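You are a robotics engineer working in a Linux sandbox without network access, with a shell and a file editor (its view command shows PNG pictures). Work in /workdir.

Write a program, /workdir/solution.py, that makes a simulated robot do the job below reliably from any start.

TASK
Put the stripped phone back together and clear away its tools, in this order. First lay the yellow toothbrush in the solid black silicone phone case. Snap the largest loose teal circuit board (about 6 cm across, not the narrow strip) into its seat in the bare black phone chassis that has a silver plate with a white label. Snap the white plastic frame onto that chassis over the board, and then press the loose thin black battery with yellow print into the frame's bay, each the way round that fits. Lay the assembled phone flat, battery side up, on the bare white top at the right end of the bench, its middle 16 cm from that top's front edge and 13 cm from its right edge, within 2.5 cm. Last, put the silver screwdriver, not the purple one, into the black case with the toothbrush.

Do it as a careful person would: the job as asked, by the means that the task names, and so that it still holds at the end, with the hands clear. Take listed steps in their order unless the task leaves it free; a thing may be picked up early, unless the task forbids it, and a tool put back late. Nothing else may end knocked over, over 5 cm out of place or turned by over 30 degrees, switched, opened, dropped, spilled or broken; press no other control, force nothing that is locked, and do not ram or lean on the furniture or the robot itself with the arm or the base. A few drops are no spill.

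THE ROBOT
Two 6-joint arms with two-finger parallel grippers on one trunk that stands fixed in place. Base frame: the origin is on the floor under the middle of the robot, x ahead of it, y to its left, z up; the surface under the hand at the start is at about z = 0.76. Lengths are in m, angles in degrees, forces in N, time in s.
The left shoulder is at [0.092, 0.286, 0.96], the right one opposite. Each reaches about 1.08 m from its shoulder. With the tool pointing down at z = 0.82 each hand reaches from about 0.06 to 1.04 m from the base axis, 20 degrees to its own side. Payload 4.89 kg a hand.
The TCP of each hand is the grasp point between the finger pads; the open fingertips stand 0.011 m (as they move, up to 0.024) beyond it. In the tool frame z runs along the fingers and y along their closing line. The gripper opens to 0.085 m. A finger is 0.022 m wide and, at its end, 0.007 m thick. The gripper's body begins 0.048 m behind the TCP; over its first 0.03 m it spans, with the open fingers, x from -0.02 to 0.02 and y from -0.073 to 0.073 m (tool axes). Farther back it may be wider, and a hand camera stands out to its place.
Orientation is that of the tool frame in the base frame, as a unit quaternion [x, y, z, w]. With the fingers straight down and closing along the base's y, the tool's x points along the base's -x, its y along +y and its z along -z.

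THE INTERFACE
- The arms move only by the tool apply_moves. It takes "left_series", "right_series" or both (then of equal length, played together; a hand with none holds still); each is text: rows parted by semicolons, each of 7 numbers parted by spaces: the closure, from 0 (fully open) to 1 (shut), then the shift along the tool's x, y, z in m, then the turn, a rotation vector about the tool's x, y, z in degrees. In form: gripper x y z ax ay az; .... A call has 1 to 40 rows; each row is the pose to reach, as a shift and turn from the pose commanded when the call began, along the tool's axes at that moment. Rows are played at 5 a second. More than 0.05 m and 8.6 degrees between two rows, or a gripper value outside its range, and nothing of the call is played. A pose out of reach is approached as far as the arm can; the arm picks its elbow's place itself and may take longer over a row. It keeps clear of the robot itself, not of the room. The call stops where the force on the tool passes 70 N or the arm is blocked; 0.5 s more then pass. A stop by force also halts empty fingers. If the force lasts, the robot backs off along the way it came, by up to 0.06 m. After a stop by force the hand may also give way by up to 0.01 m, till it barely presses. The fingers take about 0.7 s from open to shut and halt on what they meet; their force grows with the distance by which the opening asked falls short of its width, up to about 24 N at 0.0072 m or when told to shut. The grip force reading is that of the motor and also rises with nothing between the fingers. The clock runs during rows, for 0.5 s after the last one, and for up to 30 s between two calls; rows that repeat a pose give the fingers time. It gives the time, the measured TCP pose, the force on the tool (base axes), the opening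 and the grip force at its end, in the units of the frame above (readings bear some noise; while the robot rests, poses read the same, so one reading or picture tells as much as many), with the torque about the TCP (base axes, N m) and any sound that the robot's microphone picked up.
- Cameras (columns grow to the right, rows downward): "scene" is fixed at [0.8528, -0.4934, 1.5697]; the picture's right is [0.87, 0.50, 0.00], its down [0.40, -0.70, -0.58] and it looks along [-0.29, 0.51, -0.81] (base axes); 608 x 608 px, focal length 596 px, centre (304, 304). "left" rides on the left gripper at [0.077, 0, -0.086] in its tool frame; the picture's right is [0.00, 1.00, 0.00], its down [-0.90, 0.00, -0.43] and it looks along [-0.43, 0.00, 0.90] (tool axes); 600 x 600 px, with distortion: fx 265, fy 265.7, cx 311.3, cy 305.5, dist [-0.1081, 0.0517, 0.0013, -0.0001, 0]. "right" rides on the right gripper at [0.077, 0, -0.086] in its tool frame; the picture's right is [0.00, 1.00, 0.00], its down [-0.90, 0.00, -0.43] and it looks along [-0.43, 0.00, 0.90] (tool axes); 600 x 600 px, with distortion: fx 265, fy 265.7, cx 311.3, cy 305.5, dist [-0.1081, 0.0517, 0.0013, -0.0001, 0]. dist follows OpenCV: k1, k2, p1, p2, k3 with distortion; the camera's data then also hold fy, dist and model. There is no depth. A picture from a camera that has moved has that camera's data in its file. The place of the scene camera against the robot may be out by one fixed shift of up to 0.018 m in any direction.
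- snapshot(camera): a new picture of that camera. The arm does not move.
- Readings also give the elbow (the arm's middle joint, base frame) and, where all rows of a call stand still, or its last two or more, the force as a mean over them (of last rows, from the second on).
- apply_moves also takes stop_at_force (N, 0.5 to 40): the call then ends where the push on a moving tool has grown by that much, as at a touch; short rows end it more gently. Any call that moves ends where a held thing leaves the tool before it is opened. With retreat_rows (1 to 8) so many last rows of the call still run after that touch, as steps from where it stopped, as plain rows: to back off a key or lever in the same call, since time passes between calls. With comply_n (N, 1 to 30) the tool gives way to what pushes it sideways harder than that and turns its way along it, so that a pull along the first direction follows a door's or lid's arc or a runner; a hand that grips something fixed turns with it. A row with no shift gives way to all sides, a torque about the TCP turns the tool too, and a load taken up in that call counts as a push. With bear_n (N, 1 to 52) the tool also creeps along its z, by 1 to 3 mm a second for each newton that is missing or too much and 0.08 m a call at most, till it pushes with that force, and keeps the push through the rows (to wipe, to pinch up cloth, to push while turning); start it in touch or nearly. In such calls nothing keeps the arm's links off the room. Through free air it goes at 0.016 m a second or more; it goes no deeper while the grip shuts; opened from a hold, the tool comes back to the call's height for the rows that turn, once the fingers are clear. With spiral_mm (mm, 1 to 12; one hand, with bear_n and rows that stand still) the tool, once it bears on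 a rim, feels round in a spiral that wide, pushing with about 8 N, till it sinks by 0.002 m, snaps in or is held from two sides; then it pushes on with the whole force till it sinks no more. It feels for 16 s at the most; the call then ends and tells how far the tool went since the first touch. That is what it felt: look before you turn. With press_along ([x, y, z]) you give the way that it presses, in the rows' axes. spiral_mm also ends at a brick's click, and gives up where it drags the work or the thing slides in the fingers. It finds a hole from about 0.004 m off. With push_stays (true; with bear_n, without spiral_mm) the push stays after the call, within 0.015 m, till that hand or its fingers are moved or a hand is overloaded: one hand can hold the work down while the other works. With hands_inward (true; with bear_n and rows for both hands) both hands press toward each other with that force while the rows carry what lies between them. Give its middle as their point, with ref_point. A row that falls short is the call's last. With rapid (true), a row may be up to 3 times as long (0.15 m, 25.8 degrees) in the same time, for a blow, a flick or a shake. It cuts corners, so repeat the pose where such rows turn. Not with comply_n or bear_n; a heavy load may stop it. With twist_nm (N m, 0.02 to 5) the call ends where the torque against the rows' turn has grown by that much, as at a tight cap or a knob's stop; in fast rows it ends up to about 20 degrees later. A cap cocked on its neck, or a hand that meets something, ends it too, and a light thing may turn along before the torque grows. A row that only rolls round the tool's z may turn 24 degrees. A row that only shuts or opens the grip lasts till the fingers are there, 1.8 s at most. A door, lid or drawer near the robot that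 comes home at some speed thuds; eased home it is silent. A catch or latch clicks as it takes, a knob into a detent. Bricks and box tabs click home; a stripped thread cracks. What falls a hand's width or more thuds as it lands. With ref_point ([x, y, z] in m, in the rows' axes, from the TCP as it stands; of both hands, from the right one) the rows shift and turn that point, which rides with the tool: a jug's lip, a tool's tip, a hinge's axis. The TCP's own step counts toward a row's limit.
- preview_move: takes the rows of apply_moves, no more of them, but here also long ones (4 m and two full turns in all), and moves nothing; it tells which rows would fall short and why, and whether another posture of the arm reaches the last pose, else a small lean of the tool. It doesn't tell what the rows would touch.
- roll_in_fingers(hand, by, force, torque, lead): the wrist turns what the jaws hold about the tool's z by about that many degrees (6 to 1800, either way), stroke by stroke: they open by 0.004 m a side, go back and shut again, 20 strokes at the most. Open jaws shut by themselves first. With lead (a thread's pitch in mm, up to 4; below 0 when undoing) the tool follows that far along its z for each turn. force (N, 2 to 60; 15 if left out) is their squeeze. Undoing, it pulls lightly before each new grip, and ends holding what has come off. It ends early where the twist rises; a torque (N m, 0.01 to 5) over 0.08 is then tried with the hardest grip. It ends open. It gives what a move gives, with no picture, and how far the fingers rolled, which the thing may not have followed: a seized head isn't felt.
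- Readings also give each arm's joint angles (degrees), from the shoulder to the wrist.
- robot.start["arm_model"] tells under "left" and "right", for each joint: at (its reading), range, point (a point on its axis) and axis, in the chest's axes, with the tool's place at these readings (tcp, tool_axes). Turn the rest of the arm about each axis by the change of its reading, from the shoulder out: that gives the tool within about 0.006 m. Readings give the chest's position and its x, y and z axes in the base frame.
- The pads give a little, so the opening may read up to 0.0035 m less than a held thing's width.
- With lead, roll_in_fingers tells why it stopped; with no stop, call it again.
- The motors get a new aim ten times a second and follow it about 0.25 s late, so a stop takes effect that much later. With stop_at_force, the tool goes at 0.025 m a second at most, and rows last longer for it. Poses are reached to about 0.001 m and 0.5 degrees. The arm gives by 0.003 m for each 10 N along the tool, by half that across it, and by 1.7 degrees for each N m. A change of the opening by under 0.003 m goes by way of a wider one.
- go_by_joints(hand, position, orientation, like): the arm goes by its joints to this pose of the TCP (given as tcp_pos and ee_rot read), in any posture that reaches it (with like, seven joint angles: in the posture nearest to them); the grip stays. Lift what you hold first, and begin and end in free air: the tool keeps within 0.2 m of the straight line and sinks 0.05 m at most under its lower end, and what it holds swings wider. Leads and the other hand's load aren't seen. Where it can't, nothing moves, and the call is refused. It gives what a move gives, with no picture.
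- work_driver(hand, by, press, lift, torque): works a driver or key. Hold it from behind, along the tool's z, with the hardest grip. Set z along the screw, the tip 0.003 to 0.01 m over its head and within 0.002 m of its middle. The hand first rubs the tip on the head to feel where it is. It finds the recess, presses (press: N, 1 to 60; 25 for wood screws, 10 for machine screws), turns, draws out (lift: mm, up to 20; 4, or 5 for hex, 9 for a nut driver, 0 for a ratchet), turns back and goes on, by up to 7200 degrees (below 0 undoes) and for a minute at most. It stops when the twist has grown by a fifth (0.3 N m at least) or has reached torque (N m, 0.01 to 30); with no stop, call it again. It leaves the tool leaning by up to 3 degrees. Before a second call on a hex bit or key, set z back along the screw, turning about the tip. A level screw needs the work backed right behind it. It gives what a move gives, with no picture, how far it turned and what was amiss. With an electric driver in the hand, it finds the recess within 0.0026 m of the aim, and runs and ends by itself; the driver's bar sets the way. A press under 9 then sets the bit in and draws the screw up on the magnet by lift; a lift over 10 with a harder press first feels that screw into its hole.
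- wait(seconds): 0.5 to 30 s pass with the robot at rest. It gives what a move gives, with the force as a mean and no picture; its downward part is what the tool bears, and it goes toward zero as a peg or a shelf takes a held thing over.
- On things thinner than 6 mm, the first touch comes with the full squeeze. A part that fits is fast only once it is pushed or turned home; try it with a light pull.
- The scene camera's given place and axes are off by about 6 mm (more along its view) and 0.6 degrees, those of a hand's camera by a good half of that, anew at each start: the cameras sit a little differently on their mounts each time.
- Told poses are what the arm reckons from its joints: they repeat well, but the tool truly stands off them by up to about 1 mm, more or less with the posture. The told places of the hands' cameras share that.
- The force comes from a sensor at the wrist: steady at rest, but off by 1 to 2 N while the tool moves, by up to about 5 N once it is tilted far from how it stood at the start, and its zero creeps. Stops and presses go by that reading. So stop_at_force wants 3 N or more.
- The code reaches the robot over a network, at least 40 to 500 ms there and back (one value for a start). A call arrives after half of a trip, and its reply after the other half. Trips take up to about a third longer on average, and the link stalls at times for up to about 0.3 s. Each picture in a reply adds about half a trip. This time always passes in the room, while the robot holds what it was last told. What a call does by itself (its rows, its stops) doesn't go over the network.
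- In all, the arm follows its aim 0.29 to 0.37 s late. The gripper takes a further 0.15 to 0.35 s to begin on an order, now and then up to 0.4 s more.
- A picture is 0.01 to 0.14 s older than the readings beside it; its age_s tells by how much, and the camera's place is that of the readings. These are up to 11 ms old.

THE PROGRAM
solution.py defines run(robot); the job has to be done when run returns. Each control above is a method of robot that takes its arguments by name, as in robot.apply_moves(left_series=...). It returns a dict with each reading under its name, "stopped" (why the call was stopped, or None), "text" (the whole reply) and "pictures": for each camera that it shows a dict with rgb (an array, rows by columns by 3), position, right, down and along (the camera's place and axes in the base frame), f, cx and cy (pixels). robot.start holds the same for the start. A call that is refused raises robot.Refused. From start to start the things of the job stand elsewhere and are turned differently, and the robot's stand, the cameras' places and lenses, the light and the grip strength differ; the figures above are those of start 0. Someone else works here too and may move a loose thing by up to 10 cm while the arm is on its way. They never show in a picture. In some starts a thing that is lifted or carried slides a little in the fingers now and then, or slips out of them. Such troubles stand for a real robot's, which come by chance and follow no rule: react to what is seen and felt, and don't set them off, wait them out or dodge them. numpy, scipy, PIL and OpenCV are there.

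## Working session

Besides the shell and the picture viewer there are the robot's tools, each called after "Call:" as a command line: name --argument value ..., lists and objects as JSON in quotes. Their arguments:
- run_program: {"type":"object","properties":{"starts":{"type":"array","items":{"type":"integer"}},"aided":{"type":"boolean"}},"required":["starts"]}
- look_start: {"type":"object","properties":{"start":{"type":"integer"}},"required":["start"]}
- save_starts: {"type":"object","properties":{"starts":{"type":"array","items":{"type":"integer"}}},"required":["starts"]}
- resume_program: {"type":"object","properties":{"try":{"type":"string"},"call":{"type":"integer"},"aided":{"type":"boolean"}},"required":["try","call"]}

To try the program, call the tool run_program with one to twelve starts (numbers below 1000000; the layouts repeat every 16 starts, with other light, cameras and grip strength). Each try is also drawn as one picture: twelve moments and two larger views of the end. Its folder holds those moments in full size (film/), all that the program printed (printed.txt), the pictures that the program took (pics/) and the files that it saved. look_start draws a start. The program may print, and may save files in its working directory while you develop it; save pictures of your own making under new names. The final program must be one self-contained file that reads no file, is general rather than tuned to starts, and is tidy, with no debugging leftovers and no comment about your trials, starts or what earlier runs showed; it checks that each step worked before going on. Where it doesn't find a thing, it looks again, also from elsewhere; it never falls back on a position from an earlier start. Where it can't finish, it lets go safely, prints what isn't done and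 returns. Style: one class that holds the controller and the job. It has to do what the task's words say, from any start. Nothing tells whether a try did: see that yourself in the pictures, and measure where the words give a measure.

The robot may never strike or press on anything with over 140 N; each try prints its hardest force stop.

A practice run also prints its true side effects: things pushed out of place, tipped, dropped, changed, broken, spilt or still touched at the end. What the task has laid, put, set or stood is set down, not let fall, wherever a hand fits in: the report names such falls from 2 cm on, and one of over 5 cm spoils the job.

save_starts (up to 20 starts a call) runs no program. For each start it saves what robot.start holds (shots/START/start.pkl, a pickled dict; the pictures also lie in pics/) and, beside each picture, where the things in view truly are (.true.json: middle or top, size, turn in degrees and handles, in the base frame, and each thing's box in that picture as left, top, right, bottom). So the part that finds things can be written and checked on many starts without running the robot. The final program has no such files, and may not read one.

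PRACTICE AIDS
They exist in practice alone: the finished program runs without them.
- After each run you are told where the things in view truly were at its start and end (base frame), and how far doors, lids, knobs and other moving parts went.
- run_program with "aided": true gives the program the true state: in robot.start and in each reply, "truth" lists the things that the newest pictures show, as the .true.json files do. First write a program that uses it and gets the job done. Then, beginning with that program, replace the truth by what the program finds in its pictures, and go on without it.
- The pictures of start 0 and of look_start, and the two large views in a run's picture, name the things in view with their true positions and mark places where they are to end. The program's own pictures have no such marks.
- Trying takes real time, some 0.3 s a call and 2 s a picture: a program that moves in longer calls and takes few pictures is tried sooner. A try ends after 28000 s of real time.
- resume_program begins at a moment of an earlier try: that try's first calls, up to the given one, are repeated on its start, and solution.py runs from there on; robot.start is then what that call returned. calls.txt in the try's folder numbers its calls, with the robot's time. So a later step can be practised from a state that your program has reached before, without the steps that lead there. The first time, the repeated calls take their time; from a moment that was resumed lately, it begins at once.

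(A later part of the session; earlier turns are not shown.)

```bash
cd /workdir; sed -n '/Done: lay the tooth/,$p' runs/014_start1/dev.txt | cut -c1-170 | head -150
```

```text
Done: lay the toothbrush in the case
 sight chassis  750.31  163.78  0.03 yaw  -90.64 tilt 0.0 seen 1.00 score 0.97
   c90 184 r 777.7 -79.2 tip 239.6 yaw 50.5 gap 0.2 0.2 0.2 -0.1 w 85.3 Fz -0.3 g 0.1
   c91 190 r 421.4 -500.7 tip 239.3 yaw 0.1 gap 1.4 -0.7 -0.1 0.2 w 85.3 Fz 0.5 g 0.0
   c92 194 l 804.9 163.1 tip 40.4 yaw -0.6 gap -0.4 -0.1 -1.0 0.2 w 85.3 Fz 0.0 g 0.0
  P35 c93 inspect
 sight chassis  750.09  164.09  0.38 yaw  -90.65 tilt 0.0 seen 1.00 score 0.89
LOCATED chassis  750.09  164.09  0.38 yaw  -90.65 tilt 0.0 seen 1.00 score 0.89
 sight board  640.77   80.25  0.03 yaw  -91.35 tilt 0.0 seen 1.00 score 0.88
   c94 200 l 696.1 79.0 tip 41.0 yaw -1.4 gap 0.3 0.0 -0.4 -0.0 w 85.3 Fz -0.1 g 0.0
  P36 c95 inspect
 sight board  640.93   80.60  0.09 yaw  -91.03 tilt 0.0 seen 1.00 score 0.93
LOCATED board  640.93   80.60  0.09 yaw  -91.03 tilt 0.0 seen 1.00 score 0.93
   c96 203 l 644.8 80.9 tip 41.1 yaw -1.0 gap -0.1 0.4 -0.3 0.2 w 85.3 Fz -0.8 g 0.1
   c97 205 l 644.9 80.9 tip 33.6 yaw -0.9 gap 0.0 0.3 -0.2 0.2 w 62.4 Fz -0.4 g 0.1
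   c98 207 l 645.5 80.8 tip 6.3 yaw -1.0 gap 0.6 0.3 -0.8 0.2 w 62.4 Fz 0.5 g 0.1 6.0
   c99 212 l 645.5 80.7 tip 0.3 yaw -0.8 gap 0.4 0.1 5.4 0.2 w 62.4 Fz 0.8 g 0.0 3.0 TOUCH
   c100 214 l 645.4 80.5 tip 0.1 yaw -0.8 gap -0.1 -0.2 1.2 -0.5 w 56.7 Fz 4.8 g 8.2
   c101 216 l 645.2 80.5 tip 18.9 yaw -0.9 gap -0.3 -0.2 -0.1 -0.5 w 57.1 Fz -0.5 g 8.1
  P37 c102 check_load
TRUE main circuit board [0.641, 0.081, 0.761] -91.0 -> [0.64, 0.08, 0.78] -91.0 tilt 0 HELD
     load fit  640.26   79.49 19.03 yaw  -91.53 tilt 0.0 seen 0.80 score 0.88
     load fit  639.65   79.49 19.97 yaw  -91.38 tilt 0.4 seen 0.79 score 0.87
 HOLD board [ -4.9  -1.1 -19.3] yaw -90.3 tilt 0.2 moved [-0.4 -1.1  0.3]
PICK board True
   c103 219 l 715.1 120.6 tip 20.3 yaw -0.7 gap -76.1 -43.8 0.9 -0.3 w 54.4 Fz 0.9 g 0.0 stopped in ng left the tool; the commanded pose is now the measured one
The board was lost.
   c104 220 l 713.6 119.9 tip 31.2 yaw -0.7 gap -1.5 -0.7 -1.0 0.0 w 55.2 Fz -0.4 g 0.1
   c105 222 l 765.1 118.7 tip 31.6 yaw -1.0 gap -0.2 -0.0 -0.6 -0.2 w 55.2 Fz 0.3 g 0.2
   c106 224 l 765.2 118.8 tip 40.9 yaw -1.0 gap -0.1 0.1 -0.4 -0.1 w 85.3 Fz -0.3 g 0.0
  P38 c107 inspect
TRUE main circuit board [0.64, 0.08, 0.78] -91.0 -> [0.691, 0.106, 0.764] -90.0 tilt 6 
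 sight board  691.02  105.65  3.20 yaw  -90.35 tilt 5.1 seen 1.00 score 0.93
   c108 227 l 745.7 105.0 tip 42.0 yaw -0.4 gap -0.3 -0.3 0.6 -0.2 w 85.3 Fz -0.4 g 0.2
  P39 c109 inspect
 sight board  690.99  105.69  3.22 yaw  -90.45 tilt 5.1 seen 1.00 score 0.92
LOCATED board  690.99  105.69  3.22 yaw  -90.45 tilt 5.1 seen 1.00 score 0.92
 follow chassis  750.31  164.17  0.43 yaw  -90.65 tilt 0.1 seen 0.79 score 0.91
   c110 230 l 695.0 105.5 tip 42.0 yaw -0.5 gap 0.0 -0.2 0.6 -0.1 w 85.3 Fz -0.5 g 0.1
   c111 231 l 695.0 105.3 tip 33.8 yaw -0.5 gap 0.0 -0.3 -0.3 -0.1 w 62.4 Fz -0.2 g 0.1
   c112 233 l 694.8 104.1 tip 10.4 yaw -0.4 gap -0.2 0.1 0.1 0.3 w 62.4 Fz 0.7 g 0.1 6.0
   c113 237 l 694.9 104.1 tip 3.5 yaw -0.1 gap -0.1 0.0 8.4 0.3 w 62.4 Fz 1.1 g 0.7 3.0 TOUCH
   c114 239 l 695.3 104.3 tip 4.0 yaw -0.1 gap 0.4 0.2 2.1 -0.0 w 55.6 Fz 4.7 g 0.9
   c115 241 l 694.9 104.2 tip 19.0 yaw -0.1 gap 0.0 0.1 0.3 0.0 w 55.6 Fz -0.3 g 0.0
The board was lost.
PICK board False
   c116 242 l 694.9 104.1 tip 31.7 yaw -0.1 gap 0.0 -0.0 -0.4 0.0 w 55.6 Fz -0.3 g 0.0
   c117 244 l 745.2 105.1 tip 32.0 yaw -0.5 gap -0.3 -0.0 -0.3 -0.2 w 55.6 Fz -0.3 g 0.0
   c118 246 l 745.2 105.1 tip 41.2 yaw -0.5 gap -0.3 -0.0 -0.1 -0.1 w 85.3 Fz -0.6 g 0.1
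  P40 c119 inspect
 sight board  691.21  105.10  3.60 yaw  -90.88 tilt 5.1 seen 1.00 score 0.91
LOCATED board  691.21  105.10  3.60 yaw  -90.88 tilt 5.1 seen 1.00 score 0.91
 follow chassis  750.70  162.06  0.55 yaw  -90.35 tilt 0.1 seen 0.79 score 0.90
DRAG board [ -0.1 -20. ] 0.0
   c120 248 l 695.3 108.7 tip 41.6 yaw -1.0 gap 0.0 -0.1 0.2 -0.4 w 85.3 Fz 0.2 g 0.0
   c121 250 l 695.3 108.7 tip 28.2 yaw -1.0 gap 0.0 -0.1 0.0 -0.3 w 0.0 Fz -0.1 g 28.3
   c122 252 l 695.3 108.9 tip 14.1 yaw -1.0 gap 0.0 0.1 -0.2 -0.4 w 0.0 Fz 0.1 g 29.0 6.0
   c123 257 l 695.4 108.7 tip 5.6 yaw -1.3 gap 0.1 -0.1 5.4 -0.3 w 0.0 Fz 1.6 g 29.3 3.0 TOUCH
   c124 260 l 695.6 88.8 tip 4.9 yaw -1.2 gap 0.3 -0.1 -0.7 0.3 w 0.0 Fz 2.8 g 28.5 3.0
   c125 261 l 695.5 88.6 tip 28.1 yaw -1.1 gap 0.1 -0.3 -1.3 0.3 w 0.0 Fz -0.7 g 28.5
   c126 263 l 745.7 84.2 tip 27.3 yaw -0.9 gap -0.4 -0.1 -0.8 0.1 w 0.0 Fz 0.1 g 28.2
   c127 265 l 745.9 84.2 tip 40.2 yaw -0.8 gap -0.1 -0.0 -0.8 0.1 w 84.8 Fz -0.2 g 0.1
  P41 c128 inspect
TRUE phone chassis [0.75, 0.163, 0.763] -90.0 -> [0.747, 0.154, 0.763] -85.0 tilt 0 
TRUE main circuit board [0.691, 0.106, 0.764] -91.0 -> [0.691, 0.091, 0.764] -90.0 tilt 6 
 sight board  691.48   90.38  3.40 yaw  -89.96 tilt 5.2 seen 1.00 score 0.92
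LOCATED board  691.48   90.38  3.40 yaw  -89.96 tilt 5.2 seen 1.00 score 0.92
   c129 268 l 695.7 90.1 tip 40.0 yaw 0.1 gap 0.2 -0.3 -1.2 0.3 w 84.8 Fz -0.7 g 0.1
   c130 270 l 695.8 90.1 tip 32.4 yaw 0.2 gap 0.3 -0.2 -1.0 0.2 w 61.9 Fz -0.9 g 0.1
   c131 272 l 696.0 88.2 tip 9.8 yaw 0.1 gap 0.2 -0.6 -0.4 0.2 w 61.9 Fz 0.3 g 0.0 6.0
   c132 276 l 695.9 88.3 tip 3.5 yaw 0.2 gap 0.1 -0.3 8.7 0.1 w 61.9 Fz 0.6 g 0.5 3.0 TOUCH
   c133 277 l 696.2 88.2 tip 4.1 yaw 0.2 gap 0.3 -0.1 2.1 -0.0 w 55.2 Fz 4.5 g 1.5
   c134 279 l 695.6 88.6 tip 18.0 yaw 0.2 gap -0.3 0.3 -0.5 0.0 w 54.8 Fz -1.1 g 0.0
The board was lost.
PICK board False
   c135 281 l 695.7 88.7 tip 32.3 yaw 0.2 gap -0.1 0.3 -0.2 0.0 w 54.8 Fz -0.3 g 0.1
   c136 282 l 745.8 90.7 tip 32.1 yaw 0.0 gap 0.0 -0.1 0.0 -0.0 w 54.8 Fz -0.4 g 0.0
   c137 284 l 745.7 90.7 tip 41.1 yaw 0.0 gap -0.1 -0.1 -0.1 -0.0 w 84.8 Fz -0.6 g 0.1
  P42 c138 inspect
 sight board  691.79   89.19  3.57 yaw  -89.42 tilt 5.4 seen 1.00 score 0.91
LOCATED board  691.79   89.19  3.57 yaw  -89.42 tilt 5.4 seen 1.00 score 0.91
DRAG board [ -0.1 -20. ] 0.0
   c139 287 l 696.0 93.3 tip 41.4 yaw 0.6 gap 0.2 0.3 0.2 -0.1 w 84.8 Fz 0.0 g 0.1
   c140 290 l 696.0 93.3 tip 28.1 yaw 0.5 gap 0.2 0.2 -0.0 -0.1 w 0.0 Fz -0.7 g 32.6
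   c141 291 l 696.1 93.4 tip 14.2 yaw 0.6 gap 0.3 0.4 -0.0 -0.1 w 0.0 Fz 0.2 g 31.9 6.0
   c142 296 l 696.0 93.1 tip 5.7 yaw 0.5 gap 0.1 -0.0 5.5 -0.1 w 0.0 Fz 1.3 g 31.5 3.0 TOUCH
   c143 299 l 695.6 73.6 tip 4.9 yaw 0.5 gap -0.2 0.3 -0.8 -0.0 w 0.0 Fz 2.3 g 32.3 3.0
   c144 301 l 695.9 73.2 tip 27.4 yaw 0.5 gap 0.1 -0.2 -2.1 0.0 w 0.0 Fz -0.7 g 32.4
   c145 302 l 746.1 69.7 tip 28.3 yaw 0.5 gap -0.6 -0.1 0.2 -0.2 w 0.0 Fz -0.4 g 32.4
   c146 305 l 746.1 69.8 tip 41.7 yaw 0.5 gap -0.4 0.1 0.2 -0.1 w 85.3 Fz -0.5 g 0.0
  P43 c147 inspect
TRUE phone chassis [0.747, 0.152, 0.763] -85.0 -> [0.744, 0.144, 0.763] -81.0 tilt 0 
TRUE main circuit board [0.691, 0.09, 0.764] -89.0 -> [0.691, 0.078, 0.764] -89.0 tilt 6 
 sight board  691.59   77.06  3.74 yaw  -88.83 tilt 5.0 seen 1.00 score 0.93
LOCATED board  691.59   77.06  3.74 yaw  -88.83 tilt 5.0 seen 1.00 score 0.93
   c148 307 l 695.8 77.4 tip 41.3 yaw 1.2 gap 0.2 0.3 -0.1 0.1 w 85.3 Fz -0.1 g 0.1
   c149 309 l 695.8 77.3 tip 33.8 yaw 1.2 gap 0.2 0.1 -0.1 0.1 w 62.4 Fz 0.0 g 0.0
   c150 311 l 695.7 75.9 tip 10.8 yaw 1.2 gap -0.3 0.3 0.1 0.2 w 62.4 Fz 0.3 g 0.1 6.0
   c151 315 l 695.8 75.7 tip 5.0 yaw 1.4 gap -0.1 0.0 9.9 0.2 w 62.4 Fz 1.4 g 0.0 3.0 TOUCH
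   c152 317 l 696.5 75.4 tip 4.6 yaw 1.4 gap 0.7 -0.3 1.1 -0.0 w 56.1 Fz 3.3 g 0.2
   c153 319 l 696.1 75.5 tip 19.6 yaw 1.4 gap 0.3 -0.2 -0.1 0.0 w 55.6 Fz -0.7 g 0.1
The board was lost.
PICK board False
   c154 321 l 696.1 75.4 tip 32.1 yaw 1.4 gap 0.2 -0.3 -0.2 0.0 w 55.6 Fz -0.3 g 0.0
   c155 322 l 746.0 78.1 tip 32.0 yaw 1.2 gap -0.2 -0.1 -0.3 -0.0 w 55.6 Fz -0.3 g 0.2
   c156 324 l 746.0 78.2 tip 41.0 yaw 1.2 gap -0.1 -0.0 -0.3 0.1 w 85.3 Fz -0.3 g 0.1
  P44 c157 inspect
 sight board  691.72   76.18  3.51 yaw  -88.23 tilt 5.4 seen 1.00 score 0.93
LOCATED board  691.72   76.18  3.51 yaw  -88.23 tilt 5.4 seen 1.00 score 0.93
   c158 327 l 695.8 76.5 tip 41.2 yaw 1.8 gap 0.1 0.2 -0.2 0.1 w 85.3 Fz -0.6 g 0.0
   c159 329 l 695.9 76.4 tip 33.7 yaw 1.8 gap 0.2 0.0 -0.2 0.1 w 62.4 Fz -0.2 g 0.0
   c160 331 l 696.4 74.6 tip 10.2 yaw 1.8 gap 0.3 -0.0 -0.3 0.1 w 62.4 Fz -0.4 g 0.1 6.0
   c161 334 l 696.2 74.5 tip 5.3 yaw 1.8 gap 0.0 -0.1 10.3 0.0 w 62.4 Fz 1.0 g 0.9 3.0 TOUCH
   c162 336 l 696.3 74.5 tip 4.5 yaw 1.8 gap 0.1 0.0 0.8 -0.1 w 55.6 Fz 1.6 g 0.5
   c163 338 l 696.2 74.8 tip 19.9 yaw 1.8 gap -0.0 0.3 -0.5 -0.1 w 55.6 Fz -0.6 g 0.1
The board was lost.
PICK board False
   c164 340 l 696.4 74.8 tip 32.3 yaw 1.8 gap 0.2 0.2 -0.4 -0.1 w 55.6 Fz -0.8 g 0.1
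   c165 341 l 746.6 77.9 tip 31.9 yaw 1.8 gap 0.0 -0.3 -0.3 0.1 w 55.2 Fz -0.7 g 0.1
   c166 343 l 746.6 77.9 tip 41.3 yaw 1.8 gap 0.0 -0.2 -0.0 0.1 w 85.3 Fz -0.4 g 0.1
  P45 c167 inspect
 sight board  691.58   76.47  3.58 yaw  -88.03 tilt 5.1 seen 1.00 score 0.92
LOCATED board  691.58   76.47  3.58 yaw  -88.03 tilt 5.1 seen 1.00 score 0.92
DRAG board [ -0.1 -20. ] 0.0
   c168 346 l 695.6 80.4 tip 41.4 yaw 1.9 gap 0.1 0.0 0.0 -0.1 w 85.3 Fz -0.9 g 0.0
   c169 348 l 695.7 80.4 tip 28.0 yaw 1.9 gap 0.2 0.0 -0.1 -0.1 w 0.0 Fz -0.4 g 32.3
   c170 350 l 695.2 80.6 tip 13.6 yaw 1.9 gap -0.3 0.2 -0.6 -0.1 w 0.0 Fz -0.4 g 32.2 6.0
   c171 354 l 695.5 80.6 tip 5.8 yaw 1.8 gap 0.1 0.2 5.7 -0.1 w 0.0 Fz 0.9 g 31.8 3.0 TOUCH
   c172 357 l 695.1 61.1 tip 5.1 yaw 1.8 gap -0.2 0.3 -0.7 0.0 w 0.0 Fz 3.2 g 32.3 3.0
   c173 359 l 694.4 61.1 tip 27.6 yaw 1.8 gap -0.9 0.2 -2.0 0.0 w 0.0 Fz -0.8 g 32.5
   c174 361 l 746.9 58.7 tip 28.4 yaw 1.9 gap 0.5 0.3 0.3 -0.1 w 0.0 Fz 0.1 g 32.3
   c175 363 l 747.1 58.3 tip 41.7 yaw 1.9 gap 0.6 -0.1 0.2 -0.1 w 85.3 Fz -0.1 g 0.0
  P46 c176 inspect
TRUE phone chassis [0.744, 0.143, 0.763] -81.0 -> [0.74, 0.133, 0.763] -76.0 tilt 0 
TRUE main circuit board [0.691, 0.077, 0.764] -88.0 -> [0.692, 0.061, 0.764] -86.0 tilt 6 
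 sight board  691.72   60.90  3.70 yaw  -86.56 tilt 5.5 seen 1.00 score 0.92
LOCATED board  691.72   60.90  3.70 yaw  -86.56 tilt 5.5 seen 1.00 score 0.92
   c177 366 l 695.8 60.2 tip 42.0 yaw 3.5 gap 0.1 -0.9 0.6 0.1 w 85.3 Fz -0.3 g 0.0
   c178 367 l 695.8 60.4 tip 34.3 yaw 3.5 gap 0.1 -0.5 0.2 0.1 w 62.4 Fz -0.5 g 0.1
   c179 369 l 696.4 59.7 tip 10.5 yaw 3.5 gap 0.1 0.2 -0.1 0.1 w 62.4 Fz 0.3 g 0.0 6.0
   c180 373 l 696.1 59.6 tip 4.6 yaw 3.6 gap -0.2 0.0 9.6 0.1 w 62.4 Fz 1.3 g 0.3 3.0 TOUCH
   c181 375 l 696.3 59.4 tip 4.6 yaw 3.6 gap 0.2 -0.2 1.6 0.0 w 55.6 Fz 3.5 g 1.2
   c182 376 l 696.4 59.4 tip 18.8 yaw 3.6 gap 0.3 -0.2 -0.4 0.0 w 55.2 Fz -0.4 g 0.1
The board was lost.
PICK board False
   c183 378 l 696.5 59.3 tip 32.6 yaw 3.6 gap 0.3 -0.3 0.1 0.0 w 55.2 Fz -0.9 g 0.0
   c184 380 l 746.8 63.9 tip 32.1 yaw 3.5 gap 0.1 -0.3 -0.1 0.1 w 55.2 Fz -0.6 g 0.0
   c185 382 l 746.7 63.9 tip 41.3 yaw 3.5 gap -0.0 -0.2 -0.1 0.1 w 85.3 Fz -0.6 g 0.1
  P47 c186 inspect
 sight board  692.08   60.51  3.68 yaw  -86.52 tilt 5.2 seen 1.00 score 0.92
```

```bash
cd /workdir; cat dev/show.py; python3 dev/show.py 014_start1 39,41,43,46 150,130,450,430 2; for s in 5 13 14; do echo == $s; grep -E -B3 -A12 "was lost" runs/014_start$s/dev.txt | grep -E "TRUE|lost|PICK|DRAG|stopped|HOLD" | cut -c1-170; done
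```

```text
import sys; from vt import *
L=pickle.load(open(sys.argv[1]+'/log.pkl','rb'))
names=sys.argv[2].split(',')
box=[int(a) for a in sys.argv[3].split(',')] if len(sys.argv)>3 else [110,100,510,480]
k=float(sys.argv[4]) if len(sys.argv)>4 else 1
sel=[L[int(n)] if n.lstrip('-').isdigit() else [d for d in L if d['name']==n][-1] for n in names]
ims=[cv2.putText(cv2.resize(gam(d['rgb'][box[1]:box[3],box[0]:box[2]],0.75),None,fx=k,fy=k,interpolation=cv2.INTER_CUBIC),n+' '+d['name']*(n!=d['name']),(4,14),0,0.5,(0,0,255),1) for n,d in zip(names,sel)]
per=max(1,1700//ims[0].shape[1])
save('/workdir/dev/a.png',vs([hs(ims[i:i+per]) for i in range(0,len(ims),per)]))
== 5
   c85 178 l 696.6 80.7 tip 4.1 yaw -0.8 gap 0.2 0.6 -14.7 -0.5 w 55.2 Fz 0.4 g 0.1 stopped in ng left the tool; the commanded pose is now the measured one
The board was lost.
PICK board False
DRAG board [-20.   0.] 0.0
The board was lost.
PICK board False
TRUE main circuit board [0.679, 0.08, 0.761] -91.0 -> [0.679, 0.077, 0.761] -91.0 tilt 0 
 HOLD board [ -4.2   0.  -19.6] yaw -89.2 tilt 0.4 moved [-0.7  0.1  0.2]
PICK board True
   c116 240 l 797.7 107.4 tip 21.7 yaw -1.3 gap -36.9 -11.4 1.9 -0.3 w 55.2 Fz 1.3 g 0.0 stopped in ng left the tool; the commanded pose is now the measured one
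The board was lost.
TRUE main circuit board [0.679, 0.076, 0.78] -91.0 -> [0.776, 0.105, 0.766] -91.0 tilt 3 
== 13
 HOLD board [ -4.7  -0.  -19.5] yaw -89.7 tilt 0.0 moved [-0.8  0.1 -0.2]
PICK board True
   c87 177 l 646.2 132.1 tip 18.2 yaw -1.0 gap -151.6 -73.8 -1.5 -0.4 w 55.2 Fz 0.3 g 0.0 stopped in ng left the tool; the commanded pose is now the measured one
The board was lost.
TRUE main circuit board [0.64, 0.131, 0.779] -91.0 -> [0.64, 0.133, 0.761] -91.0 tilt 0 
== 14
   c93 182 l 695.8 81.6 tip 9.7 yaw -1.1 gap -0.2 -0.2 -13.1 -0.0 w 69.9 Fz 0.2 g 0.0 stopped in ng left the tool; the commanded pose is now the measured one
The board was lost.
PICK board False
   c160 316 l 840.8 240.7 tip 23.5 yaw 0.1 gap 0.1 -0.1 -0.1 -0.0 w 45.2 Fz -0.2 g 0.1 stopped in ng left the tool; the commanded pose is now the measured one
The battery was lost.
PICK battery FalseTraceback (most recent call last):
  File "/workdir/dev/show.py", line 2, in <module>
    L=pickle.load(open(sys.argv[1]+'/log.pkl','rb'))
                  ~~~~^^^^^^^^^^^^^^^^^^^^^^^^^^^^^
FileNotFoundError: [Errno 2] No such file or directory: '014_start1/log.pkl'
```

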